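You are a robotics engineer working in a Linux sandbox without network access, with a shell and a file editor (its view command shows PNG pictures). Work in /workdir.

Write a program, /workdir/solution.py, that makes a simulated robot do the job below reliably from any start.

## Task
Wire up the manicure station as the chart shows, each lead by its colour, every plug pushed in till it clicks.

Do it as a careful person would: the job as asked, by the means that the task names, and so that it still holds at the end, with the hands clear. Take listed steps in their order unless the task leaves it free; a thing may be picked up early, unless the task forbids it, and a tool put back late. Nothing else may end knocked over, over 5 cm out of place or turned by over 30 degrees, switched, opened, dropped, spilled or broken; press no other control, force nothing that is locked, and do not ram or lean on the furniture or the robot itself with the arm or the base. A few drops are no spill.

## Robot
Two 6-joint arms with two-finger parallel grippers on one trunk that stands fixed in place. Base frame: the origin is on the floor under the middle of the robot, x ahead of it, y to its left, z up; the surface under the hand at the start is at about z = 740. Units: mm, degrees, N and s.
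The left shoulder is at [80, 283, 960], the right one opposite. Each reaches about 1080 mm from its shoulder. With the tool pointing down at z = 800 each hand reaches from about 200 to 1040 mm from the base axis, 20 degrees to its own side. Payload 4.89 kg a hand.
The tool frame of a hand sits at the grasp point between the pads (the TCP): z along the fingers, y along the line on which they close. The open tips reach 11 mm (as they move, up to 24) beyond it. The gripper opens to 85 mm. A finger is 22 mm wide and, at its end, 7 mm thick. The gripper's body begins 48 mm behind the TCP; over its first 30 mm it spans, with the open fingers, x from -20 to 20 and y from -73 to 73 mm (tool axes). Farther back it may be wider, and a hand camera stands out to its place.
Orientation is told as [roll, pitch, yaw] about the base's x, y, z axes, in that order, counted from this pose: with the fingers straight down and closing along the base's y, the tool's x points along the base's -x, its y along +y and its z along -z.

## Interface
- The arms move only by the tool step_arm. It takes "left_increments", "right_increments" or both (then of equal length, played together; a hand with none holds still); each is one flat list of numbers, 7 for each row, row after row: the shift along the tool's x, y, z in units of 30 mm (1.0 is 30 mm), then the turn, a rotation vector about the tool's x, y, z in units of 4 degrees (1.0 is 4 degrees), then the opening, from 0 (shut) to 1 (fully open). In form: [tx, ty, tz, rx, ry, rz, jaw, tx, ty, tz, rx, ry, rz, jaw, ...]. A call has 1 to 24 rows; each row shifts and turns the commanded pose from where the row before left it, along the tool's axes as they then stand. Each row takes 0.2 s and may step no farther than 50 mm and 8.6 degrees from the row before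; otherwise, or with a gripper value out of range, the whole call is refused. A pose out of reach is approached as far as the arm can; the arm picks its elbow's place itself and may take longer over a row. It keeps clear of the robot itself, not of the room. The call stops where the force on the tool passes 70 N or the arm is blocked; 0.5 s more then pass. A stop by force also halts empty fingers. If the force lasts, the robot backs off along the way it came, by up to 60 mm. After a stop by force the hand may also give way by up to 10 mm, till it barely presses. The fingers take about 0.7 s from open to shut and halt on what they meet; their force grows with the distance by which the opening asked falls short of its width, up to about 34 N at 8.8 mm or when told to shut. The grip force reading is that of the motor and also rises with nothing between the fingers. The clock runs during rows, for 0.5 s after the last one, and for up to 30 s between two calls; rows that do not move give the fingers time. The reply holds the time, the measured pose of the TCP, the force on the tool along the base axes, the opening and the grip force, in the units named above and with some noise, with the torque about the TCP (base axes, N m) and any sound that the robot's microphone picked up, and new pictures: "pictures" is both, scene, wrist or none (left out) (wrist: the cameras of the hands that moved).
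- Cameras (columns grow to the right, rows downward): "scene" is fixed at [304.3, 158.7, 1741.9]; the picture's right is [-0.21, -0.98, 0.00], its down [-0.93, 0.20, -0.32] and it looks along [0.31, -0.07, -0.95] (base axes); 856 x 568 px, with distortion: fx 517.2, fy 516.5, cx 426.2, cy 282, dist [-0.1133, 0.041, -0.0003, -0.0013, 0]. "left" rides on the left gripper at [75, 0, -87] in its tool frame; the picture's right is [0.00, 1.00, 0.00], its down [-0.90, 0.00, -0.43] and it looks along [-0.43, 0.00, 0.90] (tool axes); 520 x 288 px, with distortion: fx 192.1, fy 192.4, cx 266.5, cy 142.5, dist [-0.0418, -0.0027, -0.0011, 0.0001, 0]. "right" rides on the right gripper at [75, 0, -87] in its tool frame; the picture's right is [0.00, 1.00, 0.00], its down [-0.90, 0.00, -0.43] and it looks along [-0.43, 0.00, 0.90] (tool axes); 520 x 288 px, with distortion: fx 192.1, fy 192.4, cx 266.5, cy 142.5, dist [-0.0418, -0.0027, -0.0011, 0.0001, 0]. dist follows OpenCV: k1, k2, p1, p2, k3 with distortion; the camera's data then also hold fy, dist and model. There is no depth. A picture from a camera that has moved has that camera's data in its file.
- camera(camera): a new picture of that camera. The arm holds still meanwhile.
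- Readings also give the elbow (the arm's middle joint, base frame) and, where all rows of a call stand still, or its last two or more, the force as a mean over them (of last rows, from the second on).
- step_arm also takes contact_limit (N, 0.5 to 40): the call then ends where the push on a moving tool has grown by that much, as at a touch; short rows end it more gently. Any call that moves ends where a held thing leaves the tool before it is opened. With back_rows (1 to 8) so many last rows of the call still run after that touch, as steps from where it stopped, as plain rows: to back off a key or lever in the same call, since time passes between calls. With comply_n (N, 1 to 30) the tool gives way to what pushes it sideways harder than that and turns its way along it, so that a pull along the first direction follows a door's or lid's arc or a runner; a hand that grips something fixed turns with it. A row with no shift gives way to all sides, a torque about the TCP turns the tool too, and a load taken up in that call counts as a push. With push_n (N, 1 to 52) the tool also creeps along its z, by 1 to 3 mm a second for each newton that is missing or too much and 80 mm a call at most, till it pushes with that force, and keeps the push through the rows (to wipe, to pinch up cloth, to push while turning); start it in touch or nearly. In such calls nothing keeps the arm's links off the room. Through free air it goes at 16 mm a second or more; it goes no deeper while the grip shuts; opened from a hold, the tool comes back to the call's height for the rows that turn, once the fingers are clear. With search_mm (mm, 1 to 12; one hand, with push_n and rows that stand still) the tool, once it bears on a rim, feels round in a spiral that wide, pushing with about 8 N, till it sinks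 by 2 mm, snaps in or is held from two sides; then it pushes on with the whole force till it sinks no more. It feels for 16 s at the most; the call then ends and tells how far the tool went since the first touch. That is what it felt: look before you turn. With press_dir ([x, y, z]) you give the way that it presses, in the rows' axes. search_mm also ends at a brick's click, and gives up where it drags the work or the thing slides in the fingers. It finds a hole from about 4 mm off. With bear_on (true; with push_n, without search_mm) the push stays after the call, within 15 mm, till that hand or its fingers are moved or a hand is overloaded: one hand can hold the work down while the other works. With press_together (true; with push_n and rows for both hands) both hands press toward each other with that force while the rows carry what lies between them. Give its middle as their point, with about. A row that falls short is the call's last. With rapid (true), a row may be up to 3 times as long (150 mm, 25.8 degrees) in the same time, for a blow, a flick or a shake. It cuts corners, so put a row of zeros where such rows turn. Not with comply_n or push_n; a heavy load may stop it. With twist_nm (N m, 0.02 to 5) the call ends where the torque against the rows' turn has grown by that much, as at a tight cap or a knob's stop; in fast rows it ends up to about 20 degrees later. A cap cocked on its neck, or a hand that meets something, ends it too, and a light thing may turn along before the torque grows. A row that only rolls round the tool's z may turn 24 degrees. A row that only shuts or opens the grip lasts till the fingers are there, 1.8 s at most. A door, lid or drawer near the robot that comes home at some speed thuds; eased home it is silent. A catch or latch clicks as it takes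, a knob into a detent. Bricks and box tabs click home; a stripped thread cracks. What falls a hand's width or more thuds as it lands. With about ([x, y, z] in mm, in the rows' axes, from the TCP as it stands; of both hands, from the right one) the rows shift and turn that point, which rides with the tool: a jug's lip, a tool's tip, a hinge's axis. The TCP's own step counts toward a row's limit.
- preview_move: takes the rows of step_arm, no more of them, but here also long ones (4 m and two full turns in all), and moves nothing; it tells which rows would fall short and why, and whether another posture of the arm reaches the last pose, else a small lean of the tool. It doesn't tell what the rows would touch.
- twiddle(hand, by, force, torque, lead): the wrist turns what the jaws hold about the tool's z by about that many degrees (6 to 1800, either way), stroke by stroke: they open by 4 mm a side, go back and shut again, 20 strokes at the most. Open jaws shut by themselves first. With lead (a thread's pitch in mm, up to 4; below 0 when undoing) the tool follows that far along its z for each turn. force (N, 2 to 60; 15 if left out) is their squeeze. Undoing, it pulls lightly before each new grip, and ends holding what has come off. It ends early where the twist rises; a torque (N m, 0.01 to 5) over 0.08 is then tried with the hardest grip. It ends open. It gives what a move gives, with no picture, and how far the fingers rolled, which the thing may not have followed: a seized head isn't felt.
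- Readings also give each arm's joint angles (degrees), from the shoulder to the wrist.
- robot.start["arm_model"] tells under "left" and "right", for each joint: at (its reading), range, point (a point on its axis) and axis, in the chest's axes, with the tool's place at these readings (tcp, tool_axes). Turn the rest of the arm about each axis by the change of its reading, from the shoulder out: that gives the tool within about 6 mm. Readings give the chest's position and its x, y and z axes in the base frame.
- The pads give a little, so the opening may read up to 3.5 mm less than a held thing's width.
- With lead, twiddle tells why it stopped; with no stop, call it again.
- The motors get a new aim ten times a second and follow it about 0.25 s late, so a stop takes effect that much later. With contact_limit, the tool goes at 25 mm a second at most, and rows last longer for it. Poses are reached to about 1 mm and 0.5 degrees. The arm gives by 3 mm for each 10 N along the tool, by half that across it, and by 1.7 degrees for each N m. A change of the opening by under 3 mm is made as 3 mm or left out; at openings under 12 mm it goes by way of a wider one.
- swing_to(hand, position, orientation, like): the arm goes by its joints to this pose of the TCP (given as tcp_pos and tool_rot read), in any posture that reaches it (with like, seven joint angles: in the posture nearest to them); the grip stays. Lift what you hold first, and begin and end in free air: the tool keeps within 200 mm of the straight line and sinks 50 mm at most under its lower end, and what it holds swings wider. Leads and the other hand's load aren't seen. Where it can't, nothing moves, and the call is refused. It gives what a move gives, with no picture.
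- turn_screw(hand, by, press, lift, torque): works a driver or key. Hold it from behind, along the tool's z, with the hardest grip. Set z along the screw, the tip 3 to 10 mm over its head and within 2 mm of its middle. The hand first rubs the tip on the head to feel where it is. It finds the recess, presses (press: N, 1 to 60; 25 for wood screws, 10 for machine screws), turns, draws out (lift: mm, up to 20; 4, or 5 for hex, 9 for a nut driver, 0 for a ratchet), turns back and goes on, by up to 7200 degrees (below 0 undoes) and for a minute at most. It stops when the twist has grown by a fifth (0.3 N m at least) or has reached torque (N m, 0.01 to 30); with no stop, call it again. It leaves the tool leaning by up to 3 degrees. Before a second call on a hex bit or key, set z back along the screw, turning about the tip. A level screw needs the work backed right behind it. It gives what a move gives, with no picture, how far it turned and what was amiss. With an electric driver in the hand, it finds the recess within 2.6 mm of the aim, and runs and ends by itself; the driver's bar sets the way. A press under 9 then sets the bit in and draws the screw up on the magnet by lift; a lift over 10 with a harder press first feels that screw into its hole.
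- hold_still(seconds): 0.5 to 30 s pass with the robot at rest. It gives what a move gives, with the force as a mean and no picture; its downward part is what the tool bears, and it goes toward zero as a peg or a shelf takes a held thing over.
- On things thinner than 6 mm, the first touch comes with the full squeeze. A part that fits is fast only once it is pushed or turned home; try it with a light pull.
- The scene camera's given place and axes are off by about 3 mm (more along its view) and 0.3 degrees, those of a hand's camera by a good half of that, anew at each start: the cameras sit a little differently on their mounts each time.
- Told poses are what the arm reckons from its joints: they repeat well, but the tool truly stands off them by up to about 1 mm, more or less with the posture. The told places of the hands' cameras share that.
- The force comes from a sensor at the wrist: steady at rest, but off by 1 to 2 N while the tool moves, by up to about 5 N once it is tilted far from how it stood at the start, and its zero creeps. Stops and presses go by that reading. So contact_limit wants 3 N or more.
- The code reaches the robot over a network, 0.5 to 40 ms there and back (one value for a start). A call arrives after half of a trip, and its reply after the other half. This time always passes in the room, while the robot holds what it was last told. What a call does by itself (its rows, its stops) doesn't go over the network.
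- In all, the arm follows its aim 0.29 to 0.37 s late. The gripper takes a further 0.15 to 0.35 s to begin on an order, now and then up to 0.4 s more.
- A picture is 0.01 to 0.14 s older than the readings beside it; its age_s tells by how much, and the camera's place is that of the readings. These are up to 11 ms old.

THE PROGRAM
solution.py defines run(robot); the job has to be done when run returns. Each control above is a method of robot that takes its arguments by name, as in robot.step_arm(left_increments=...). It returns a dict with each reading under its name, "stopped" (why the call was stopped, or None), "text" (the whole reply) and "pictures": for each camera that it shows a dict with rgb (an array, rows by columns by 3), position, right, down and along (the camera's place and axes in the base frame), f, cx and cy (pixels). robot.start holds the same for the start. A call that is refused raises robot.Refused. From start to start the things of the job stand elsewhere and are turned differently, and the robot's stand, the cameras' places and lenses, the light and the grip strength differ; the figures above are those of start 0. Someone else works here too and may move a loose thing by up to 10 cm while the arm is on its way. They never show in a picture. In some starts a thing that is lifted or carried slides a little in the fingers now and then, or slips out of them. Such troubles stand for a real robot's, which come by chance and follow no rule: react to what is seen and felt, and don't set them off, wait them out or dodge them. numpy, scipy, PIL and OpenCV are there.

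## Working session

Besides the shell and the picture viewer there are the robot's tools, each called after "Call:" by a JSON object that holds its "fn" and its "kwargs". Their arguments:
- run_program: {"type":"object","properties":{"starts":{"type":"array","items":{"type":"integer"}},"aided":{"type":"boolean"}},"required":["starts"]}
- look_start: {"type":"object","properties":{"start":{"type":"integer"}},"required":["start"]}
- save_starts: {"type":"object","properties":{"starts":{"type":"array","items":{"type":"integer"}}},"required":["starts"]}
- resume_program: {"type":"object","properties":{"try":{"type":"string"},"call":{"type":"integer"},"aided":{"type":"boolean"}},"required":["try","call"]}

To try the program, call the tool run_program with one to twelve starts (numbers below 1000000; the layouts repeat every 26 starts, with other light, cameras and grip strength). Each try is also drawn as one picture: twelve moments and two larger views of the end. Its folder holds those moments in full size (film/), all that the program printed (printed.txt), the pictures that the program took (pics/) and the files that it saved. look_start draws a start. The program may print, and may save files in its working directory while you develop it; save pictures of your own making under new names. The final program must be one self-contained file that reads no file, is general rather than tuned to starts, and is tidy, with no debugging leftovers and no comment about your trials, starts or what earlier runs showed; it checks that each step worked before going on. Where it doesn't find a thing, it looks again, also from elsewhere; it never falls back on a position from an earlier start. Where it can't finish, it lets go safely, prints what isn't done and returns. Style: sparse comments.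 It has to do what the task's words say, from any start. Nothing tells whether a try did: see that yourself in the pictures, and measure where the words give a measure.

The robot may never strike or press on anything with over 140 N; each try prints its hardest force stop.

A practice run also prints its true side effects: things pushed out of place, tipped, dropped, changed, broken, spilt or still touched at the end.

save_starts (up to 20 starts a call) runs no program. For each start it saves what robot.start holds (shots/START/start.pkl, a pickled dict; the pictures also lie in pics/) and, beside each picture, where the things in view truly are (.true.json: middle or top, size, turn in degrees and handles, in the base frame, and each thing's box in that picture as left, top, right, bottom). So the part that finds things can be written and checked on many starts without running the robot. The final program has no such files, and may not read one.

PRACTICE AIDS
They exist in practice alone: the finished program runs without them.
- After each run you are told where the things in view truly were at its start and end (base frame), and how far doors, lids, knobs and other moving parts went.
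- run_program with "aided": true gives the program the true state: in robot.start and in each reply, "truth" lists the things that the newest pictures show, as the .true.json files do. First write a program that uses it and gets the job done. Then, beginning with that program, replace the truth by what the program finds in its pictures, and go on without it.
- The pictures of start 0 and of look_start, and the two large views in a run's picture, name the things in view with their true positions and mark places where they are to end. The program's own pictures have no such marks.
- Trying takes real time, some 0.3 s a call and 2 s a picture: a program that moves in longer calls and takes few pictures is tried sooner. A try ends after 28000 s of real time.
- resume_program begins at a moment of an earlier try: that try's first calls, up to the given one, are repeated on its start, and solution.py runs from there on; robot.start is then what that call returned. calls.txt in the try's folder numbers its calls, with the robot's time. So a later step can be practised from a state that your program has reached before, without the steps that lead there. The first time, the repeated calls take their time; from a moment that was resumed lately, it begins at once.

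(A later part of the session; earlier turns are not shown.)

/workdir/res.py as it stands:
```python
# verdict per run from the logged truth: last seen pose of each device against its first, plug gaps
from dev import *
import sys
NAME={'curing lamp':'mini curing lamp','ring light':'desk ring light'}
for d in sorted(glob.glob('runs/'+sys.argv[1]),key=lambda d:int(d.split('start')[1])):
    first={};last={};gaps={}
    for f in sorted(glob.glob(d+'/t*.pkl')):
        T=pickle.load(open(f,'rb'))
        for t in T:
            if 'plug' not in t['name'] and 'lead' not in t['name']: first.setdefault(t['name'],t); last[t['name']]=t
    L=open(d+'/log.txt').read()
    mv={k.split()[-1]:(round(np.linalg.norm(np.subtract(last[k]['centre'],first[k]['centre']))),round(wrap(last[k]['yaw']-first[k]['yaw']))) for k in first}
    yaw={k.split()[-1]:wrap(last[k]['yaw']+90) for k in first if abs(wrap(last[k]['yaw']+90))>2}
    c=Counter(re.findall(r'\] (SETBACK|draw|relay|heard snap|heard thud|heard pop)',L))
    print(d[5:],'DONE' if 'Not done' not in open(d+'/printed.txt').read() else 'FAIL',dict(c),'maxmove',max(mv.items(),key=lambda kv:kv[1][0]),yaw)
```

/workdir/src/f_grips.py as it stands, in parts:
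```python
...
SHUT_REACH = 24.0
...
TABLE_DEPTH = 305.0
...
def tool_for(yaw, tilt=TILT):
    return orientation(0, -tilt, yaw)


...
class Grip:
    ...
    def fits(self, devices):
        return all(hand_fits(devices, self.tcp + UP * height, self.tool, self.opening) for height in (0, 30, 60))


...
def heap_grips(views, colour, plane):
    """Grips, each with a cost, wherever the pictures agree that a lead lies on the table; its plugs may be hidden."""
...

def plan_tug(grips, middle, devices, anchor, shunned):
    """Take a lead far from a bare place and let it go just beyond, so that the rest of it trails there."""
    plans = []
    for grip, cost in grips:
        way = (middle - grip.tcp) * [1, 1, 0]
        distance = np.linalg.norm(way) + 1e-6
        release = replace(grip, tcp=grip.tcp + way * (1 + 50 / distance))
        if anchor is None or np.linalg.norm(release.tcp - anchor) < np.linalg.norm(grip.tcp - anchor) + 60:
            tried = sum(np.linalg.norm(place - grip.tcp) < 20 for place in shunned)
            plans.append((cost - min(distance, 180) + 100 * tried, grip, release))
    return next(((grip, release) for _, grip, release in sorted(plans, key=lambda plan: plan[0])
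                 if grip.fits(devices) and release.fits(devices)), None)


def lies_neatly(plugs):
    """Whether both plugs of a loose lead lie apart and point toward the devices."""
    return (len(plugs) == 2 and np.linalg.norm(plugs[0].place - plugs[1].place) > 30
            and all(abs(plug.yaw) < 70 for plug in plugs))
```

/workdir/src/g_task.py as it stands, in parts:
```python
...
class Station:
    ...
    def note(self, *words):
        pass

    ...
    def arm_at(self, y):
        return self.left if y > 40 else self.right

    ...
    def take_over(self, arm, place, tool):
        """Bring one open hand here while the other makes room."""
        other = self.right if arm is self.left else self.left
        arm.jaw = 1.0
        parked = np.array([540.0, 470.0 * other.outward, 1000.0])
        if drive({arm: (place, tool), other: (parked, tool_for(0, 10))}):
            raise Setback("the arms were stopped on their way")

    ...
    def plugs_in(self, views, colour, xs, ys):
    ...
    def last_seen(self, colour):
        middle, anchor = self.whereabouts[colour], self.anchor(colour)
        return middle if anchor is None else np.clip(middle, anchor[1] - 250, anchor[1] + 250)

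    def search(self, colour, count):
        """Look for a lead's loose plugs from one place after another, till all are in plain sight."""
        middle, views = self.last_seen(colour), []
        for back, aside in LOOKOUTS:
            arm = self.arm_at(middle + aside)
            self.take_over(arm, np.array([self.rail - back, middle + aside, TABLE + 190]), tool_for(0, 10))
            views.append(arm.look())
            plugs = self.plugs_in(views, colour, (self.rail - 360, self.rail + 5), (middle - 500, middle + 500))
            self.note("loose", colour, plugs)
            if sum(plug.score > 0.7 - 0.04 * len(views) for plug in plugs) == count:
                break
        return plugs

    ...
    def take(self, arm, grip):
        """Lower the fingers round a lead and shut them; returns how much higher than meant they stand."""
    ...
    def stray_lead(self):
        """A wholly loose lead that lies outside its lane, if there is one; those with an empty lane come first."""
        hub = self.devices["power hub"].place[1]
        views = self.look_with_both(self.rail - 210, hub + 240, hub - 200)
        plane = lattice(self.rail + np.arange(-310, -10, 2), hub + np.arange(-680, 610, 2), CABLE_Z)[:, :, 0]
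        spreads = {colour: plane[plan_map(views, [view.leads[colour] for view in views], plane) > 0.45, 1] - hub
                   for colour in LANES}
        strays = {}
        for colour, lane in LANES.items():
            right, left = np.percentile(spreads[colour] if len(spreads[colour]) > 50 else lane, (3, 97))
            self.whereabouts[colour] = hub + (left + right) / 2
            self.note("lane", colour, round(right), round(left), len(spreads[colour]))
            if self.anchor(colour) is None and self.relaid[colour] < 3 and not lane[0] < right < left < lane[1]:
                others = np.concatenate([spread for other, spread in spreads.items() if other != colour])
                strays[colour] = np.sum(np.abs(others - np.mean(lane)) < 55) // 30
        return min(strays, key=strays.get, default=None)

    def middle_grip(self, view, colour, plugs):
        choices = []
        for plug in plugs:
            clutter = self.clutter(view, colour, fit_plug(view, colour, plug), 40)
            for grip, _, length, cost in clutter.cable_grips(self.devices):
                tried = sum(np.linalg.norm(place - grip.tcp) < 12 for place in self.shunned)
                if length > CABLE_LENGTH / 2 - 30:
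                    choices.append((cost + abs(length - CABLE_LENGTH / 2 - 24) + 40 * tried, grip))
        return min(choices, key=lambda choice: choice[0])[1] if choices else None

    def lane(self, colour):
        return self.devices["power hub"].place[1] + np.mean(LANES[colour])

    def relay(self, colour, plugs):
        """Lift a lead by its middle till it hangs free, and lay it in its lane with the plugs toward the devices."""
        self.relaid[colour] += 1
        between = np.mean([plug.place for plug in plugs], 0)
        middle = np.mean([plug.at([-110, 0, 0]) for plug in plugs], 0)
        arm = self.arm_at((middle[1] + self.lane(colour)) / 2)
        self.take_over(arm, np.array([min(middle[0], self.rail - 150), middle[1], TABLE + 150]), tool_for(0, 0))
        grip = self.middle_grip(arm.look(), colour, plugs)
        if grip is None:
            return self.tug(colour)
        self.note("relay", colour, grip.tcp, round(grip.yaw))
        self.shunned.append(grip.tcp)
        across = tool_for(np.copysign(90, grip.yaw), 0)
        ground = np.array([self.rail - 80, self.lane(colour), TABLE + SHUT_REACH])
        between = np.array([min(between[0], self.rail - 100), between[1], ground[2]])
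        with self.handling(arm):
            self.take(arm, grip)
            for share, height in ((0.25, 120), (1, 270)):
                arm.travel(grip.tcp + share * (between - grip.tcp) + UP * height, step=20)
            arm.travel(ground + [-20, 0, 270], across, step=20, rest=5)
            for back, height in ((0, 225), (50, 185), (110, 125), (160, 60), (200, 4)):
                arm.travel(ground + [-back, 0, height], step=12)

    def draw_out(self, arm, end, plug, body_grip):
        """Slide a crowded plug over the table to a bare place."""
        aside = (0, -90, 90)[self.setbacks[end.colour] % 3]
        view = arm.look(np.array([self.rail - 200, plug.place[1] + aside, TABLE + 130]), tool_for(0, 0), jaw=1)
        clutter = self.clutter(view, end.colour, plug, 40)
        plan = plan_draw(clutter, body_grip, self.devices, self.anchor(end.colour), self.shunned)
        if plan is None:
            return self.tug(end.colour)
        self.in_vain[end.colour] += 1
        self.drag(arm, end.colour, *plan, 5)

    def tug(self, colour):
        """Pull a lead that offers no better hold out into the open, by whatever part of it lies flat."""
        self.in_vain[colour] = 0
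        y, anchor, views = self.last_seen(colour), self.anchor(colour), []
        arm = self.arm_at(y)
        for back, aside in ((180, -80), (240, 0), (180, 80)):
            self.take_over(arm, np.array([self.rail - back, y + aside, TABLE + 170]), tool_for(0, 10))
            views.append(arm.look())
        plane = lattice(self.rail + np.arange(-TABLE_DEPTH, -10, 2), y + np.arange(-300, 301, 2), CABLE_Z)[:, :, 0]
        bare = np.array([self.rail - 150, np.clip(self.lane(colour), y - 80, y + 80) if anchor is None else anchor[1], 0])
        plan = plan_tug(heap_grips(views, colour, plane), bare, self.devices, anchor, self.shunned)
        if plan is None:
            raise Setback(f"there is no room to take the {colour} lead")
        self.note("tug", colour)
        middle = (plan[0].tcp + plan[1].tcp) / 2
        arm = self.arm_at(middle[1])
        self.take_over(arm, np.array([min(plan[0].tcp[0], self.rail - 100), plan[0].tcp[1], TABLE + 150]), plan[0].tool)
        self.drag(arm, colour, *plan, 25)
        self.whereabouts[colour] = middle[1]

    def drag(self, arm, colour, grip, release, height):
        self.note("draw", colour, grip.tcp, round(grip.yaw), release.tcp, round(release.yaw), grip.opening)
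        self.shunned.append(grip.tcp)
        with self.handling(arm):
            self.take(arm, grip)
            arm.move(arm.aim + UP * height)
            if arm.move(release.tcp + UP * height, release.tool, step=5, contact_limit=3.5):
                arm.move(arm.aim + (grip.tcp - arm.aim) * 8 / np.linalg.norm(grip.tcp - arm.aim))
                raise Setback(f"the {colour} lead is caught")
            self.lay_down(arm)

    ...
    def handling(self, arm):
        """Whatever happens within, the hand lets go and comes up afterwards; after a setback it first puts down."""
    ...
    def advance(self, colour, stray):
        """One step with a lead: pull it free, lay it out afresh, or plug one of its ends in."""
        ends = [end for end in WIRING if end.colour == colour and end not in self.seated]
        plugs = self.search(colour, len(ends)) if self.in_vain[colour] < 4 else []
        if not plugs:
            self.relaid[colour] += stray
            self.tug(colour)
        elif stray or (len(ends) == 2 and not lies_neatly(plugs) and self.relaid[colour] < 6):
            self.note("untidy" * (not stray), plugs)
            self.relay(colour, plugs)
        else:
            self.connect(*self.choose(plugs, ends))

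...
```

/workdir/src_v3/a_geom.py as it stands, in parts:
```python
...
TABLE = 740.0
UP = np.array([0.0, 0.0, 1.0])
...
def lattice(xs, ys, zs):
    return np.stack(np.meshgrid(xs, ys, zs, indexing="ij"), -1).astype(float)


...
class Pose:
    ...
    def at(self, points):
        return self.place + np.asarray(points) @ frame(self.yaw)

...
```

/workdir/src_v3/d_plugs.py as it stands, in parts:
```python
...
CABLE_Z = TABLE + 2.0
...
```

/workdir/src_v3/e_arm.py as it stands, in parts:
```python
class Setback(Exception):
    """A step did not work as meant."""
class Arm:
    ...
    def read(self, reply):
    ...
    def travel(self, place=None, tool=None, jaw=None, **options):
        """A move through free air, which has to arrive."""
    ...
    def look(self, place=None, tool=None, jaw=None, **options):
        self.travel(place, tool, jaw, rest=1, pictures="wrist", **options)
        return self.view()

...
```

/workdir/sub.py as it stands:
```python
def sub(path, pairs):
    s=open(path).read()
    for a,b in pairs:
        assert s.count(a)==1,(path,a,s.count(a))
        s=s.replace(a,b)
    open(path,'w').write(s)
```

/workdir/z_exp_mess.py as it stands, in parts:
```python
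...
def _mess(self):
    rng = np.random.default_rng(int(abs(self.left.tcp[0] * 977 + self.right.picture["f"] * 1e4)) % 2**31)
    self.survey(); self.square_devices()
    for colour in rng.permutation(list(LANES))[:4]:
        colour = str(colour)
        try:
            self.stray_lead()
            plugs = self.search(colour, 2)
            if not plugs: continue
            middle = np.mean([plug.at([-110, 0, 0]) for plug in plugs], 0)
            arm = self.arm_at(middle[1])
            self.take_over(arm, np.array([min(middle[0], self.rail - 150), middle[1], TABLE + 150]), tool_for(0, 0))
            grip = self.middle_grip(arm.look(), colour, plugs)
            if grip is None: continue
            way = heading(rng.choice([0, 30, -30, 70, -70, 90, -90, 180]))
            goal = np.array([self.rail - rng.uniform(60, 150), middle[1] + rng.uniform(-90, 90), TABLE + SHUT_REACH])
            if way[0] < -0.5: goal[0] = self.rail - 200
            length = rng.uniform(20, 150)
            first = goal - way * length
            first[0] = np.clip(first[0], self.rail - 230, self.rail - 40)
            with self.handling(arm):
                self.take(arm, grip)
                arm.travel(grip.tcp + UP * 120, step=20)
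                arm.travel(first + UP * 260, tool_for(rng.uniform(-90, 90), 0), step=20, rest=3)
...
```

View /workdir/v/a.png

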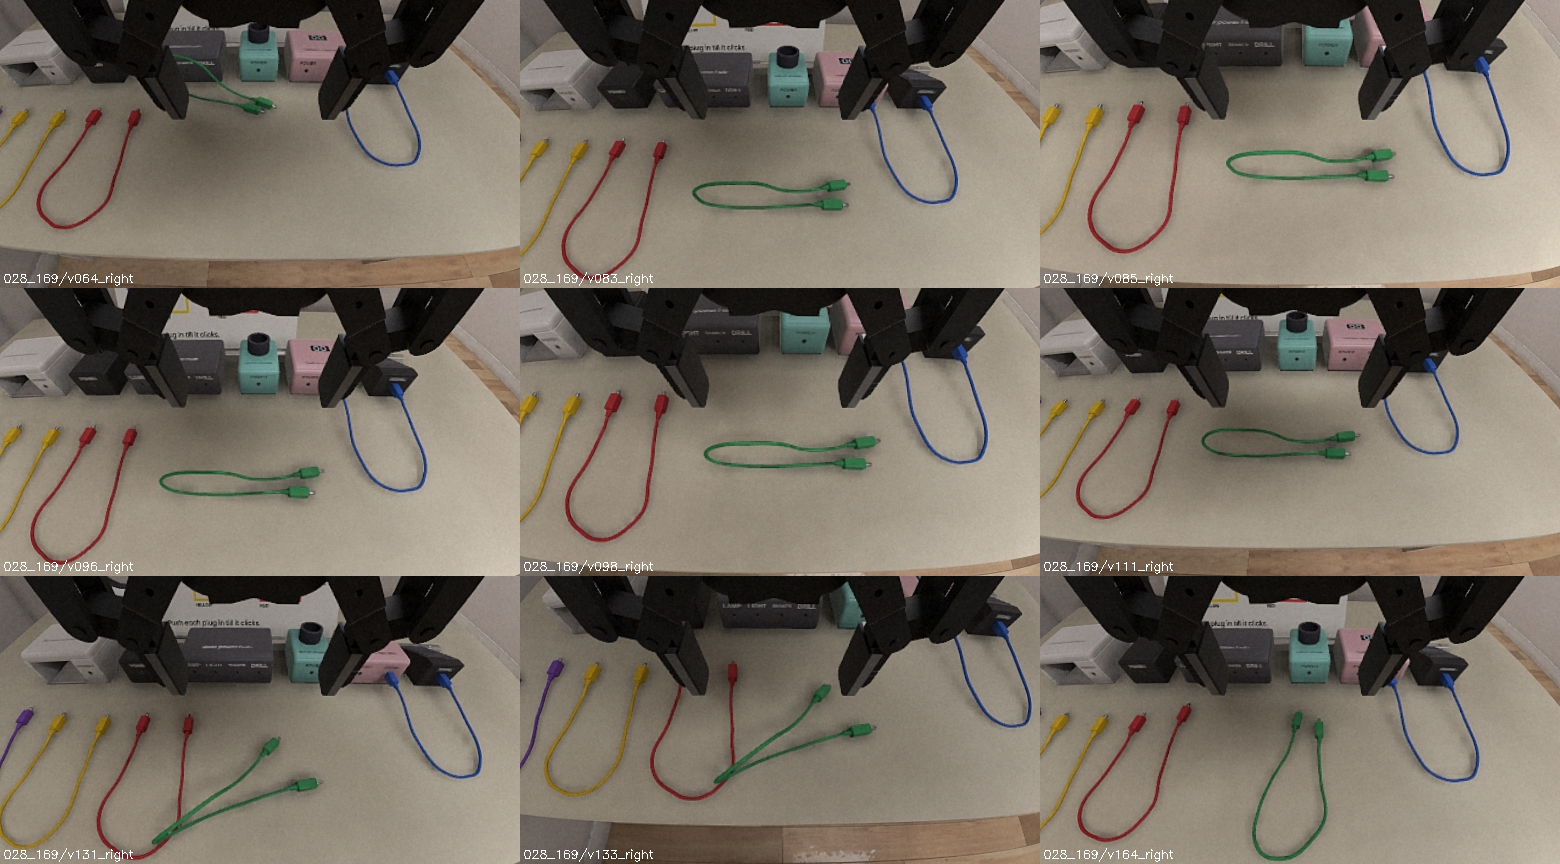

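```bash
cd /workdir && python3 - <<'EOF'
import re
from sub import sub
s=open('src/f_grips.py').read()
a=s.index('def plan_tug'); b=s.index('def lies_neatly')
s=s[:a]+'''def hanging_grip(grips, plugs, devices):
    """Of these grips, one about half a lead's length from the nearest plug."""
    choices = []
    for grip, cost in grips:
        distance = min((np.linalg.norm((plug.place - grip.tcp)[:2]) for plug in plugs), default=0)
        if distance > 100:
            choices.append((cost + abs(distance - 170), grip))
    return next((grip for _, grip in sorted(choices, key=lambda choice: choice[0]) if grip.fits(devices)), None)


def plan_tug(grips, bare, edge, devices, anchor):
    """Take a lead far from a bare place and let it go just beyond, but push no part of it to the table's edge."""
    nearest = min((grip.tcp[0] for grip, _ in grips), default=0)
    plans = []
    for grip, cost in grips:
        way = (bare - grip.tcp) * [1, 1, 0]
        way *= 1 + 50 / (np.linalg.norm(way) + 1e-6)
        way[0] = max(way[0], edge + 40 - nearest)
        release = replace(grip, tcp=grip.tcp + way)
        if anchor is None or np.linalg.norm(release.tcp - anchor) < np.linalg.norm(grip.tcp - anchor) + 60:
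            plans.append((cost - min(np.linalg.norm(way), 230), grip, release))
    return next(((grip, release) for _, grip, release in sorted(plans, key=lambda plan: plan[0])
                 if grip.fits(devices) and release.fits(devices)), None)


'''+s[b:]
open('src/f_grips.py','w').write(s)

s=open('src/g_task.py').read()
a=s.index('    def relay(self'); b=s.index('    def draw_out')
s=s[:a]+'''    def relay(self, colour, plugs):
        middle = np.mean([plug.at([-110, 0, 0]) for plug in plugs], 0)
        arm = self.arm_at((middle[1] + self.lane(colour)) / 2)
        self.take_over(arm, np.array([min(middle[0], self.rail - 150), middle[1], TABLE + 150]), tool_for(0, 0))
        grip = self.middle_grip(arm.look(), colour, plugs)
        if grip is None:
            return self.rescue(colour)
        self.lay_out(arm, colour, grip, plugs)

    def lay_out(self, arm, colour, grip, plugs):
        """Lift a lead by its middle till it hangs free, and lay it in its lane with the plugs toward the devices."""
        self.note("relay", colour, grip.tcp, round(grip.yaw))
        self.shunned.append(grip.tcp)
        across = tool_for(np.copysign(90, grip.yaw), 0)
        ground = np.array([self.rail - 80, self.lane(colour), TABLE + SHUT_REACH])
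        between = np.mean([plug.place for plug in plugs], 0)
        between = np.array([min(between[0], self.rail - 100), between[1], ground[2]])
        with self.handling(arm):
            self.take(arm, grip)
            for share, height in ((0.25, 120), (1, 270)):
                arm.travel(grip.tcp + share * (between - grip.tcp) + UP * height, step=20)
            arm.travel(ground + [-20, 0, 270], across, step=20, rest=5)
            for back, height in ((0, 225), (50, 185), (110, 125), (160, 60), (200, 4)):
                arm.travel(ground + [-back, 0, height], step=12)

'''+s[b:]
a=s.index('    def tug(self'); b=s.index('    def drag(self')
s=s[:a]+'''    def rescue(self, colour):
        """Take a lead that lies badly by a part that is flat on the table, and lay it out or pull it into the open."""
        self.in_vain[colour] = 0
        y, anchor, edge = self.last_seen(colour), self.anchor(colour), self.rail - TABLE_DEPTH
        views = [self.look_down(self.arm_at(y), back, y + aside) for back, aside in ((180, -80), (240, 0), (180, 80))]
        plane = lattice(np.arange(edge, self.rail - 10, 2), y + np.arange(-300, 301, 2), CABLE_Z)[:, :, 0]
        grips = [(grip, cost + 100 * self.tries_at(grip)) for grip, cost in heap_grips(views, colour, plane)]
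        plugs = self.plugs_in(views, colour, (edge - 20, self.rail), (y - 300, y + 300)) if anchor is None else []
        self.note("rescue", colour, len(grips), plugs)
        if grip := hanging_grip(grips, plugs, self.devices):
            return self.lay_out(self.hover(grip, self.lane(colour)), colour, grip, plugs)
        goal = np.clip(self.lane(colour), y - 80, y + 80) if anchor is None else anchor[1]
        plan = plan_tug(grips, np.array([self.rail - 150, goal, TABLE]), edge, self.devices, anchor)
        if plan is None:
            raise Setback(f"there is no room to take the {colour} lead")
        self.drag(self.hover(plan[0], goal), colour, *plan, 25)
        self.whereabouts[colour] = goal

    def hover(self, grip, goal):
        """Bring over a grip the hand that suits the way from there to this side of the table."""
        arm = self.arm_at((grip.tcp[1] + goal) / 2)
        self.take_over(arm, np.array([min(grip.tcp[0], self.rail - 100), grip.tcp[1], TABLE + 150]), grip.tool)
        return arm

'''+s[b:]
open('src/g_task.py','w').write(s)
sub('src/g_task.py',[
("            return self.tug(end.colour)\n","            return self.rescue(end.colour)\n"),
("""            arm = self.arm_at(middle + aside)
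            self.take_over(arm, np.array([self.rail - back, middle + aside, TABLE + 190]), tool_for(0, 10))
            views.append(arm.look())
""","""            views.append(self.look_down(self.arm_at(middle + aside), back, middle + aside))
"""),
("""    def search(self, colour, count):""","""    def look_down(self, arm, back, y):
        self.take_over(arm, np.array([self.rail - back, y, TABLE + 190]), tool_for(0, 10))
        return arm.look()

    def search(self, colour, count):"""),
("""    def middle_grip(self, view, colour, plugs):""","""    def tries_at(self, grip):
        return sum(np.linalg.norm(place - grip.tcp) < 12 for place in self.shunned)

    def middle_grip(self, view, colour, plugs):"""),
("""                tried = sum(np.linalg.norm(place - grip.tcp) < 12 for place in self.shunned)
""",""),
("+ 40 * tried, grip))","+ 40 * self.tries_at(grip), grip))"),
("""        if not plugs:
            self.relaid[colour] += stray
            self.tug(colour)
        elif stray or (len(ends) == 2 and not lies_neatly(plugs) and self.relaid[colour] < 6):
            self.note("untidy" * (not stray), plugs)
            self.relay(colour, plugs)
        else:
""","""        untidy = len(ends) == 2 and not lies_neatly(plugs) and self.relaid[colour] < 7
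        self.relaid[colour] += stray or untidy
        if stray and plugs:
            self.relay(colour, plugs)
        elif untidy or not plugs:
            self.rescue(colour)
        else:
"""),
("self.relaid[colour] < 3 and","self.relaid[colour] < 4 and"),
('"""One step with a lead: pull it free, lay it out afresh, or plug one of its ends in."""','"""One step with a lead: bring it to its lane, set it straight, or plug one of its ends in."""'),
])
EOF
sed -i 's/(SETBACK|draw|relay|/(SETBACK|draw|relay|rescue|/' res.py
cp z_exp_mess.py src/z_exp.py && ./mk.sh && awk 'length>120' src/[a-g]_*.py
```

```text
            self.note("push", frame(self.socket(end).yaw) @ (arm.tcp - home), frame(self.socket(end).yaw) @ load, arm.heard)
```

Call:
{"fn": "run_program", "kwargs": {"starts": [2,6,7,8,13,17,20,24], "aided": true}}

```text
start 2: the program ran to its end; ended at 755 s after 480 calls; force stops 0; side effects: none; picture: runs/030_start2/film.png
truly, at the start (base frame, mm): purple lead middle [556.0, 238.0, 743.0]; purple plug middle [661.0, 292.0, 746.0], turned -83.0 degrees; purple plug middle [671.0, 212.0, 746.0], turned -83.0 degrees; yellow lead middle [498.0, 438.0, 743.0]; yellow plug middle [615.0, 453.0, 746.0], turned -103.0 degrees; yellow plug middle [597.0, 375.0, 746.0], turned -103.0 degrees; green lead middle [557.0, -70.0, 743.0]; green plug middle [673.0, -47.0, 746.0], turned -99.0 degrees; green plug middle [661.0, -126.0, 746.0], turned -99.0 degrees; red lead middle [573.0, 98.0, 743.0]; red plug middle [671.0, 163.0, 746.0], turned -76.0 degrees; red plug middle [691.0, 86.0, 746.0], turned -76.0 degrees; blue lead middle [565.0, -256.0, 743.0]; blue plug middle [665.0, -176.0, 746.0], turned -70.0 degrees; blue plug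 middle [693.0, -251.0, 746.0], turned -70.0 degrees; desk ring light middle [805.0, 295.0, 861.0], turned -90.0 degrees
truly, at the end (base frame, mm): purple lead middle [632.0, 289.0, 755.0]; purple plug middle [737.0, 388.0, 770.0], turned -90.0 degrees; purple plug middle [737.0, 200.0, 770.0], turned -90.0 degrees; yellow lead middle [628.0, 226.0, 754.0]; yellow plug middle [737.0, 295.0, 770.0], turned -90.0 degrees; yellow plug middle [737.0, 159.0, 770.0], turned -89.0 degrees; green lead middle [628.0, 50.0, 754.0]; green plug middle [736.0, 119.0, 770.0], turned -89.0 degrees; green plug middle [736.0, -20.0, 770.0], turned -91.0 degrees; red lead middle [633.0, -25.0, 758.0]; red plug middle [737.0, -117.0, 770.0], turned 89.0 degrees; red plug middle [737.0, 79.0, 770.0], turned 91.0 degrees; blue lead middle [626.0, -225.0, 754.0]; blue plug middle [746.0, -173.0, 770.0], turned -90.0 degrees; blue plug middle [746.0, -274.0, 770.0], turned -90.0 degrees; desk ring light middle [806.0, 295.0, 861.0], turned -90.0 degrees
Setback: something lies under the fingers
setbacks 1 draws 0 calls 480 sim 755.0 real 1002

start 6: the program ran to its end; ended at 738 s after 470 calls; force stops 0; side effects: none; picture: runs/030_start6/film.png
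truly, at the start (base frame, mm): purple lead middle [542.0, 238.0, 744.0]; purple plug middle [656.0, 269.0, 746.0], turned -95.0 degrees; purple plug middle [649.0, 189.0, 746.0], turned -95.0 degrees; yellow lead middle [535.0, 328.0, 743.0]; yellow plug middle [619.0, 413.0, 746.0], turned -65.0 degrees; yellow plug middle [652.0, 340.0, 746.0], turned -64.0 degrees; green lead middle [585.0, -85.0, 743.0]; green plug middle [702.0, -69.0, 746.0], turned -102.0 degrees; green plug middle [686.0, -147.0, 746.0], turned -102.0 degrees; red lead middle [553.0, 72.0, 743.0]; red plug middle [672.0, 76.0, 746.0], turned -108.0 degrees; red plug middle [647.0, 0.0, 746.0], turned -108.0 degrees; blue lead middle [528.0, -296.0, 743.0]; blue plug middle [643.0, -241.0, 746.0], turned -83.0 degrees; blue plug middle [653.0, -321.0, 746.0], turned -83.0 degrees; drill unit middle [795.0, -195.0, 770.0], turned -94.0 degrees
truly, at the end (base frame, mm): purple lead middle [633.0, 239.0, 754.0]; purple plug middle [737.0, 339.0, 770.0], turned -91.0 degrees; purple plug middle [737.0, 145.0, 770.0], turned -91.0 degrees; yellow lead middle [629.0, 169.0, 753.0]; yellow plug middle [737.0, 245.0, 770.0], turned -90.0 degrees; yellow plug middle [736.0, 105.0, 770.0], turned -91.0 degrees; green lead middle [628.0, -4.0, 754.0]; green plug middle [737.0, 65.0, 770.0], turned -90.0 degrees; green plug middle [736.0, -73.0, 770.0], turned -91.0 degrees; red lead middle [633.0, -78.0, 755.0]; red plug middle [737.0, 25.0, 770.0], turned -90.0 degrees; red plug middle [737.0, -170.0, 770.0], turned -91.0 degrees; blue lead middle [626.0, -272.0, 754.0]; blue plug middle [746.0, -226.0, 770.0], turned -90.0 degrees; blue plug middle [746.0, -322.0, 770.0], turned -90.0 degrees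; desk ring light middle [806.0, 245.0, 861.0], turned -90.0 degrees
setbacks 0 draws 0 calls 470 sim 737.6 real 1000

start 7: the program ran to its end; ended at 46 s after 27 calls; force stops 0; side effects: none; picture: runs/030_start7/film.png
truly, at the start (base frame, mm): purple lead middle [700.0, 206.0, 743.0]; purple plug middle [818.0, 200.0, 746.0], turned -113.0 degrees; purple plug middle [787.0, 126.0, 746.0], turned -113.0 degrees; yellow lead middle [722.0, 329.0, 743.0]; yellow plug middle [838.0, 353.0, 746.0], turned -98.0 degrees; yellow plug middle [827.0, 274.0, 746.0], turned -98.0 degrees; green lead middle [733.0, -84.0, 744.0]; green plug middle [851.0, -81.0, 746.0], turned -108.0 degrees; green plug middle [826.0, -157.0, 746.0], turned -107.0 degrees; red lead middle [709.0, -37.0, 743.0]; red plug middle [785.0, 45.0, 746.0], turned -63.0 degrees; red plug middle [831.0, -19.0, 747.0], turned -68.0 degrees; blue lead middle [640.0, -332.0, 743.0]; blue plug middle [729.0, -241.0, 746.0], turned -63.0 degrees; blue plug middle [766.0, -312.0, 746.0], turned -63.0 degrees; foot pedal middle [942.0, -380.0, 768.0], turned -90.0 degrees
truly, at the end (base frame, mm): purple lead middle [700.0, 206.0, 743.0]; purple plug middle [818.0, 200.0, 746.0], turned -113.0 degrees; purple plug middle [787.0, 126.0, 746.0], turned -113.0 degrees; yellow lead middle [722.0, 329.0, 743.0]; yellow plug middle [838.0, 353.0, 746.0], turned -98.0 degrees; yellow plug middle [827.0, 274.0, 746.0], turned -98.0 degrees; green lead middle [733.0, -84.0, 744.0]; green plug middle [851.0, -81.0, 746.0], turned -108.0 degrees; green plug middle [826.0, -157.0, 746.0], turned -107.0 degrees; red lead middle [709.0, -37.0, 743.0]; red plug middle [785.0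, 45.0, 746.0], turned -63.0 degrees; red plug middle [831.0, -19.0, 747.0], turned -68.0 degrees; blue lead middle [640.0, -332.0, 743.0]; blue plug middle [729.0, -241.0, 746.0], turned -63.0 degrees; blue plug middle [766.0, -312.0, 746.0], turned -63.0 degrees; foot pedal middle [942.0, -380.0, 768.0], turned -90.0 degrees
Traceback (most recent call last):
  File "solution.py", line 1487, in run
    try: _run(_Robot(robot))
         ~~~~^^^^^^^^^^^^^^^
  File "solution.py", line 1450, in run
    station.work()
    ~~~~~~~~~~~~^^
  File "solution.py", line 1496, in _mess
    self.survey(); self.square_devices()
                   ~~~~~~~~~~~~~~~~~~~^^
  File "solution.py", line 1080, in square_devices
    self.approach(arm, name)
    ~~~~~~~~~~~~~^^^^^^^^^^^
  File "solution.py", line 981, in approach
    return self.inspect(arm, name, aside)
           ~~~~~~~~~~~~^^^^^^^^^^^^^^^^^^
  File "solution.py", line 976, in inspect
    raise Setback(f"the {name} is not where it was")
<run_path>.Setback: the foot pedal is not where it was
setbacks 0 draws 0 calls 27 sim 45.8 real 53

start 8: the program ran to its end; ended at 790 s after 517 calls; force stops 0; side effects: none; picture: runs/030_start8/film.png
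truly, at the start (base frame, mm): purple lead middle [684.0, 126.0, 743.0]; purple plug middle [801.0, 143.0, 746.0], turned -103.0 degrees; purple plug middle [785.0, 64.0, 746.0], turned -102.0 degrees; yellow lead middle [574.0, 182.0, 743.0]; yellow plug middle [652.0, 269.0, 746.0], turned -62.0 degrees; yellow plug middle [695.0, 193.0, 747.0], turned -67.0 degrees; green lead middle [653.0, -186.0, 743.0]; green plug middle [755.0, -126.0, 746.0], turned -79.0 degrees; green plug middle [770.0, -204.0, 746.0], turned -79.0 degrees; red lead middle [624.0, -6.0, 743.0]; red plug middle [739.0, 24.0, 746.0], turned -95.0 degrees; red plug middle [732.0, -56.0, 746.0], turned -95.0 degrees; blue lead middle [594.0, -343.0, 743.0]; blue plug middle [721.0, -324.0, 746.0], turned -100.0 degrees; blue plug middle [707.0, -403.0, 746.0], turned -100.0 degrees; drill unit middle [888.0, -288.0, 770.0], turned -89.0 degrees
truly, at the end (base frame, mm): purple lead middle [733.0, 138.0, 755.0]; purple plug middle [837.0, 239.0, 770.0], turned -91.0 degrees; purple plug middle [836.0, 45.0, 770.0], turned -91.0 degrees; yellow lead middle [728.0, 70.0, 757.0]; yellow plug middle [837.0, 5.0, 770.0], turned 89.0 degrees; yellow plug middle [836.0, 145.0, 770.0], turned 90.0 degrees; green lead middle [727.0, -104.0, 754.0]; green plug middle [835.0, -36.0, 770.0], turned -89.0 degrees; green plug middle [837.0, -167.0, 770.0], turned -90.0 degrees; red lead middle [731.0, -172.0, 755.0]; red plug middle [837.0, -75.0, 770.0], turned -90.0 degrees; red plug middle [837.0, -260.0, 770.0], turned -90.0 degrees; blue lead middle [727.0, -373.0, 754.0]; blue plug middle [847.0, -316.0, 770.0], turned -90.0 degrees; blue plug middle [847.0, -428.0, 770.0], turned -90.0 degrees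; mini curing lamp middle [906.0, 285.0, 778.0], turned -90.0 degrees
Setback: something lies under the fingers
setbacks 1 draws 0 calls 517 sim 789.7 real 1061

start 13: the program ran to its end; ended at 956 s after 578 calls; force stops 0; side effects: none; picture: runs/030_start13/film.png
truly, at the start (base frame, mm): purple lead middle [601.0, 110.0, 743.0]; purple plug middle [718.0, 115.0, 746.0], turned -106.0 degrees; purple plug middle [696.0, 40.0, 746.0], turned -107.0 degrees; yellow lead middle [581.0, 158.0, 743.0]; yellow plug middle [653.0, 252.0, 746.0], turned -57.0 degrees; yellow plug middle [696.0, 185.0, 747.0], turned -57.0 degrees; green lead middle [661.0, -201.0, 744.0]; green plug middle [778.0, -188.0, 746.0], turned -104.0 degrees; green plug middle [759.0, -266.0, 746.0], turned -103.0 degrees; red lead middle [661.0, -109.0, 743.0]; red plug middle [759.0, -43.0, 746.0], turned -76.0 degrees; red plug middle [779.0, -121.0, 747.0], turned -76.0 degrees; blue lead middle [626.0, -339.0, 743.0]; blue plug middle [751.0, -311.0, 746.0], turned -96.0 degrees; blue plug middle [743.0, -391.0, 746.0], turned -96.0 degrees; drill unit middle [890.0, -296.0, 770.0], turned -83.0 degrees
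truly, at the end (base frame, mm): purple lead middle [742.0, 152.0, 772.0]; purple plug middle [835.0, 247.0, 770.0], turned -38.0 degrees; purple plug middle [837.0, 48.0, 770.0], turned 90.0 degrees; yellow lead middle [728.0, 71.0, 754.0]; yellow plug middle [836.0, 145.0, 770.0], turned -90.0 degrees; yellow plug middle [837.0, 8.0, 770.0], turned -90.0 degrees; green lead middle [728.0, -102.0, 755.0]; green plug middle [837.0, -170.0, 770.0], turned 90.0 degrees; green plug middle [836.0, -32.0, 769.0], turned 90.0 degrees; red lead middle [731.0, -168.0, 757.0]; red plug middle [835.0, -72.0, 770.0], turned -90.0 degrees; red plug middle [836.0, -261.0, 770.0], turned -91.0 degrees; blue lead middle [726.0, -373.0, 754.0]; blue plug middle [847.0, -318.0, 770.0], turned -90.0 degrees; blue plug middle [846.0, -425.0, 770.0], turned -90.0 degrees; mini curing lamp middle [905.0, 295.0, 778.0], turned -89.0 degrees
Setback: something lies under the fingers
Setback: the fingers missed the lead
setbacks 2 draws 1 calls 578 sim 955.6 real 1257

start 17: the program ran to its end; ended at 1765 s after 1172 calls; force stops 0; side effects: none; picture: runs/030_start17/film.png
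truly, at the start (base frame, mm): purple lead middle [611.0, 270.0, 743.0]; purple plug middle [727.0, 295.0, 746.0], turned -98.0 degrees; purple plug middle [716.0, 215.0, 746.0], turned -98.0 degrees; yellow lead middle [660.0, 419.0, 743.0]; yellow plug middle [769.0, 466.0, 746.0], turned -86.0 degrees; yellow plug middle [774.0, 386.0, 746.0], turned -86.0 degrees; green lead middle [647.0, -54.0, 743.0]; green plug middle [753.0, -1.0, 746.0], turned -83.0 degrees; green plug middle [762.0, -80.0, 746.0], turned -83.0 degrees; red lead middle [667.0, 167.0, 743.0]; red plug middle [783.0, 205.0, 746.0], turned -96.0 degrees; red plug middle [774.0, 126.0, 746.0], turned -96.0 degrees; blue lead middle [609.0, -238.0, 743.0]; blue plug middle [722.0, -179.0, 746.0], turned -80.0 degrees; blue plug middle [736.0, -258.0, 746.0], turned -80.0 degrees; desk ring light middle [905.0, 295.0, 861.0], turned -90.0 degrees
truly, at the end (base frame, mm): purple lead middle [735.0, 295.0, 754.0]; purple plug middle [836.0, 404.0, 770.0], turned -89.0 degrees; purple plug middle [837.0, 195.0, 770.0], turned -90.0 degrees; yellow lead middle [728.0, 220.0, 756.0]; yellow plug middle [837.0, 295.0, 770.0], turned -90.0 degrees; yellow plug middle [836.0, 155.0, 770.0], turned -90.0 degrees; green lead middle [729.0, 42.0, 758.0]; green plug middle [836.0, -24.0, 770.0], turned 90.0 degrees; green plug middle [836.0, 115.0, 770.0], turned 90.0 degrees; red lead middle [733.0, -30.0, 756.0]; red plug middle [837.0, 75.0, 770.0], turned -90.0 degrees; red plug middle [837.0, -116.0, 770.0], turned -90.0 degrees; blue lead middle [737.0, -235.0, 751.0]; blue plug middle [842.0, -275.0, 784.0], turned 102.0 degrees; blue plug middle [846.0, -172.0, 770.0], turned 90.0 degrees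; desk ring light middle [906.0, 295.0, 861.0], turned -90.0 degrees
Setback: something lies under the fingers
Setback: the blue plug does not click into the foot pedal
Setback: the blue plug does not click into the foot pedal
setbacks 3 draws 9 calls 1172 sim 1764.9 real 2459

start 20: the program ran to its end; ended at 901 s after 555 calls; force stops 0; side effects: none; picture: runs/030_start20/film.png
truly, at the start (base frame, mm): purple lead middle [596.0, 220.0, 743.0]; purple plug middle [682.0, 300.0, 746.0], turned -67.0 degrees; purple plug middle [714.0, 226.0, 746.0], turned -67.0 degrees; yellow lead middle [613.0, 373.0, 743.0]; yellow plug middle [715.0, 432.0, 746.0], turned -80.0 degrees; yellow plug middle [730.0, 354.0, 746.0], turned -80.0 degrees; green lead middle [537.0, -6.0, 743.0]; green plug middle [655.0, 2.0, 746.0], turned -106.0 degrees; green plug middle [633.0, -75.0, 746.0], turned -106.0 degrees; red lead middle [605.0, 70.0, 743.0]; red plug middle [705.0, 98.0, 746.0], turned -79.0 degrees; red plug middle [721.0, 20.0, 746.0], turned -79.0 degrees; blue lead middle [576.0, -239.0, 743.0]; blue plug middle [685.0, -172.0, 746.0], turned -77.0 degrees; blue plug middle [704.0, -250.0, 746.0], turned -77.0 degrees; mini curing lamp middle [855.0, 435.0, 778.0], turned -90.0 degrees
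truly, at the end (base frame, mm): purple lead middle [683.0, 290.0, 754.0]; purple plug middle [787.0, 388.0, 770.0], turned -91.0 degrees; purple plug middle [787.0, 200.0, 770.0], turned -90.0 degrees; yellow lead middle [678.0, 224.0, 756.0]; yellow plug middle [786.0, 295.0, 770.0], turned -90.0 degrees; yellow plug middle [786.0, 160.0, 770.0], turned -90.0 degrees; green lead middle [678.0, 54.0, 754.0]; green plug middle [786.0, 120.0, 770.0], turned -90.0 degrees; green plug middle [785.0, -18.0, 770.0], turned -91.0 degrees; red lead middle [682.0, -7.0, 756.0]; red plug middle [787.0, 80.0, 770.0], turned -90.0 degrees; red plug middle [787.0, -106.0, 770.0], turned -90.0 degrees; blue lead middle [677.0, -215.0, 753.0]; blue plug middle [797.0, -162.0, 770.0], turned -90.0 degrees; blue plug middle [796.0, -271.0, 770.0], turned -90.0 degrees; desk ring light middle [856.0, 295.0, 861.0], turned -90.0 degrees
Setback: something lies under the fingers
setbacks 1 draws 2 calls 555 sim 901.3 real 1184

start 24: the program ran to its end; ended at 2087 s after 1174 calls; force stops 0; side effects: none; picture: runs/030_start24/film.png
truly, at the start (base frame, mm): purple lead middle [650.0, 167.0, 743.0]; purple plug middle [757.0, 216.0, 746.0], turned -85.0 degrees; purple plug middle [764.0, 136.0, 746.0], turned -85.0 degrees; yellow lead middle [662.0, 385.0, 743.0]; yellow plug middle [780.0, 379.0, 746.0], turned -112.0 degrees; yellow plug middle [750.0, 305.0, 746.0], turned -112.0 degrees; green lead middle [717.0, -87.0, 743.0]; green plug middle [835.0, -82.0, 746.0], turned -107.0 degrees; green plug middle [811.0, -158.0, 746.0], turned -107.0 degrees; red lead middle [683.0, 44.0, 743.0]; red plug middle [791.0, 93.0, 746.0], turned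 -86.0 degrees; red plug middle [797.0, 13.0, 746.0], turned -86.0 degrees; blue lead middle [595.0, -272.0, 741.0]; blue plug middle [688.0, -184.0, 746.0], turned -65.0 degrees; blue plug middle [722.0, -257.0, 746.0], turned -65.0 degrees
truly, at the end (base frame, mm): purple lead middle [783.0, 244.0, 754.0]; purple plug middle [885.0, 350.0, 770.0], turned -89.0 degrees; purple plug middle [887.0, 149.0, 770.0], turned -90.0 degrees; yellow lead middle [777.0, 183.0, 757.0]; yellow plug middle [885.0, 109.0, 770.0], turned 89.0 degrees; yellow plug middle [886.0, 245.0, 770.0], turned 90.0 degrees; green lead middle [781.0, 14.0, 751.0]; green plug middle [886.0, 69.0, 770.0], turned -91.0 degrees; green plug middle [887.0, -55.0, 770.0], turned -90.0 degrees; red lead middle [814.0, -81.0, 775.0]; red plug middle [885.0, -183.0, 770.0], turned 79.0 degrees; red plug middle [886.0, 29.0, 771.0], turned 165.0 degrees; blue lead middle [775.0, -281.0, 757.0]; blue plug middle [895.0, -322.0, 770.0], turned 90.0 degrees; blue plug middle [896.0, -239.0, 770.0], turned 90.0 degrees
Setback: the right arm does not reach its aim
Setback: something lies under the fingers
Setback: the right arm does not reach its aim
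Setback: the right arm does not reach its aim
Setback: the right arm does not reach its aim
Setback: the right arm does not reach its aim
Setback: the right arm does not reach its aim
Setback: the left arm does not reach its aim
Setback: the red plug is not where it was
Setback: the red lead is caught
setbacks 10 draws 17 calls 1174 sim 2087.1 real 2770
```

```bash
cd /workdir
python3 res.py '030*'; awk '/MESSED/{f=1} f' runs/030_start17/log.txt | grep -E "SETBACK|relay|rescue|draw|job|gap|heard|stopped" | cut -c1-150 | head -120
```

```text
030_start2 DONE {'relay': 5, 'SETBACK': 1, 'heard snap': 10} maxmove ('shaker', (24, 6)) {}
030_start6 DONE {'relay': 4, 'heard snap': 10, 'rescue': 1} maxmove ('hub', (12, 1)) {}
030_start7 DONE {} maxmove ('lamp', (20, 3)) {}
030_start8 DONE {'relay': 6, 'SETBACK': 1, 'heard snap': 10} maxmove ('shaker', (23, 0)) {}
030_start13 DONE {'relay': 8, 'SETBACK': 2, 'heard snap': 10, 'draw': 1, 'rescue': 1} maxmove ('shaker', (27, -3)) {}
030_start17 DONE {'relay': 9, 'SETBACK': 3, 'heard snap': 9, 'draw': 9, 'rescue': 2} maxmove ('shaker', (35, 4)) {}
030_start20 DONE {'relay': 6, 'SETBACK': 1, 'rescue': 2, 'draw': 2, 'heard snap': 10} maxmove ('unit', (22, -3)) {}
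030_start24 DONE {'relay': 9, 'rescue': 19, 'draw': 17, 'heard snap': 10, 'SETBACK': 10} maxmove ('shaker', (23, -6)) {}
[118 t203] relay yellow [745.3 360.5 764.6] 5
[138 t242] relay purple [544.9 283.6 764.6] 69
[160 t282] relay green [ 764.2 -243.   764.6] 27
[164 t288] stopped stopped in row 6 (right hand): the force on the tool changed by as much as was asked; the commanded pose now l
[167 t291] SETBACK something lies under the fingers
[172 t299] relay green [ 752.4 -248.1  764.6] 17
[176 t305] stopped stopped in row 6 (right hand): the force on the tool changed by as much as was asked; the commanded pose now l
[193 t337] relay blue [715.5 -49.  764.6] 89
[213 t375] job <763.2,-238.7 -22.1 s0.78> blue drill unit PEDAL
[234 t404] heard snap
[240 t411] job <713.0,-316.8 -55.6 s0.80> blue foot pedal SIGNAL
[277 t460] gap blue foot pedal SIGNAL -0.2 0.0 -5.62
[279 t463] job <809.1,-277.7 -18.3 s0.80> blue foot pedal SIGNAL
[283 t470] draw blue [ 774.6 -264.   764.6] -21 [ 739.4 -271.5  764.6] -1 15
[296 t488] job <779.9,-280.2 -17.6 s0.80> blue foot pedal SIGNAL
[334 t537] gap blue foot pedal SIGNAL -0.3 0.2 -10.94
[336 t540] job <803.7,-276.2 -17.3 s0.80> blue foot pedal SIGNAL
[341 t548] draw blue [ 734.2 -253.1  764.6] -14 [ 705.  -274.2  764.6] 1 15
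[354 t566] job <778.0,-284.2 -20.1 s0.81> blue foot pedal SIGNAL
[389 t613] gap blue foot pedal SIGNAL -0.1 -0.2 -11.26
[391 t615] job <806.9,-269.2 -12.9 s0.80> blue foot pedal SIGNAL
[395 t622] draw blue [ 718.4 -248.8  764.6] -9 [ 691.  -261.   764.6] -3 15
[408 t640] job <782.0,-272.7 -15.5 s0.79> blue foot pedal SIGNAL
[444 t686] gap blue foot pedal SIGNAL 0.0 0.0 0.0
[446 t689] job <803.1,-273.6 -16.3 s0.80> blue foot pedal SIGNAL
[451 t697] draw blue [ 699.  -241.8  764.6] -20 [ 669.9 -262.9  764.6] -3 15
[464 t715] job <767.0,-279.0 -23.4 s0.79> blue foot pedal SIGNAL
[500 t761] gap blue foot pedal SIGNAL -0.3 -0.0 -5.47
[502 t764] job <806.3,-283.4 -17.3 s0.82> blue foot pedal SIGNAL
[506 t771] draw blue [ 754.4 -264.9  764.6] -16 [ 721.6 -279.5  764.6] 1 15
[518 t788] job <777.4,-288.1 -21.6 s0.80> blue foot pedal SIGNAL
[553 t834] gap blue foot pedal SIGNAL -0.1 0.1 -12.21
[555 t837] job <805.5,-268.6 -12.7 s0.81> blue foot pedal SIGNAL
[559 t844] draw blue [ 682.8 -237.   764.6] -26 [ 653.7 -258.2  764.6] -3 15
[572 t861] job <722.6,-278.0 -40.7 s0.81> blue foot pedal SIGNAL
[609 t911] gap blue foot pedal SIGNAL 0.0 0.0 0.0
[611 t914] job <799.7,-272.5 -14.2 s0.78> blue foot pedal SIGNAL
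[615 t920] draw blue [ 667.9 -232.3  764.6] -32 [ 639.8 -263.5  764.6] -2 15
[628 t938] job <692.1,-256.8 -51.6 s0.81> blue foot pedal SIGNAL
[667 t989] gap blue foot pedal SIGNAL -0.1 -0.1 -16.05
[669 t992] job <805.7,-272.8 -11.0 s0.83> blue foot pedal SIGNAL
[673 t999] draw blue [ 703.9 -256.9  764.6] -3 [ 676.5 -269.1  764.6] -1 15
[687 t1017] job <780.2,-273.9 -12.2 s0.80> blue foot pedal SIGNAL
[742 t1086] gap blue foot pedal SIGNAL 6.0 1.0 0.87
[743 t1088] gap blue foot pedal SIGNAL 6.2 1.0 0.87
[743 t1088] gap blue foot pedal SIGNAL 6.2 1.0 0.87
[759 t1109] gap blue foot pedal SIGNAL -1.9 1.7 0.73
[759 t1109] SETBACK the blue plug does not click into the foot pedal
[762 t1113] gap blue foot pedal SIGNAL -1.9 1.6 0.78
[771 t1127] stopped stopped in row 2 (right hand): the held thing left the tool; the commanded pose is now the measured one
[776 t1133] gap blue foot pedal SIGNAL -0.1 -0.0 -3.14
[776 t1133] SETBACK the blue plug does not click into the foot pedal
[779 t1137] gap blue foot pedal SIGNAL -0.1 0.0 -2.84
[781 t1140] job <854.2,-300.7 -2.8 s0.82> blue foot pedal SIGNAL
[786 t1147] draw blue [ 788.5 -290.3  764.6] -4 [ 704.5 -290.3  764.6] -2 15
[798 t1167] job <746.2,-313.9 -30.8 s0.82> blue foot pedal SIGNAL
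[833 t1212] gap blue foot pedal SIGNAL 0.7 1.2 0.85
[847 t1232] gap blue foot pedal SIGNAL -3.6 -0.3 0.87
[850 t1239] job <750.8,41.6 -7.4 s0.77> green power hub SHAKER
[868 t1268] heard snap
[874 t1277] job <748.1,-17.5 -23.7 s0.75> green polish shaker POWER
[893 t1303] heard snap
[906 t1321] rescue red 1246 [<674.3,181.1 -98.2 s0.78>, <735.9,168.9 -107.2 s0.73>]
[907 t1324] relay red [668.8 299.4 764.6] -75
[930 t1363] relay yellow [580.9 307.8 764.6] -78
[951 t1404] relay red [643.8 309.1 764.6] 2
[970 t1442] job <748.8,207.8 7.4 s0.75> red drill unit POWER
[989 t1473] heard snap
[996 t1482] job <728.3,180.6 60.4 s0.74> red power hub DRILL
[1016 t1514] heard snap
[1042 t1556] rescue yellow 1902 [<752.5,383.4 -49.7 s0.75>, <749.6,382.4 -107.0 s0.59>]
[1043 t1558] relay yellow [580.8 402.3 764.6] 30
[1063 t1595] job <770.3,380.6 12.3 s0.72> yellow power hub LIGHT
[1080 t1622] heard snap
[1086 t1632] job <737.0,402.5 65.1 s0.74> yellow ring light POWER
[1103 t1658] heard snap
[1110 t1670] job <753.1,501.1 3.9 s0.77> purple power hub LAMP
[1127 t1698] heard snap
[1133 t1706] job <739.6,480.5 72.4 s0.75> purple curing lamp POWER
[1154 t1736] heard snap
[1161 t1746] gap purple curing lamp POWER 0.8 -0.4 0.99
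[1163 t1749] gap yellow ring light POWER -0.8 0.0 0.89
[1165 t1752] gap green power hub SHAKER 2.0 0.1 0.98
[1165 t1752] gap red power hub DRILL 1.3 0.3 0.99
[1165 t1752] gap yellow power hub LIGHT 1.5 0.8 0.96
[1165 t1752] gap purple power hub LAMP 0.6 0.5 0.98
[1167 t1757] gap green polish shaker POWER 0.1 0.2 0.91
[1169 t1759] gap blue drill unit PEDAL 3.1 0.2 0.95
[1169 t1759] gap red drill unit POWER 0.9 0.6 0.98
[1171 t1763] gap blue foot pedal SIGNAL -3.7 -0.3 0.85
```

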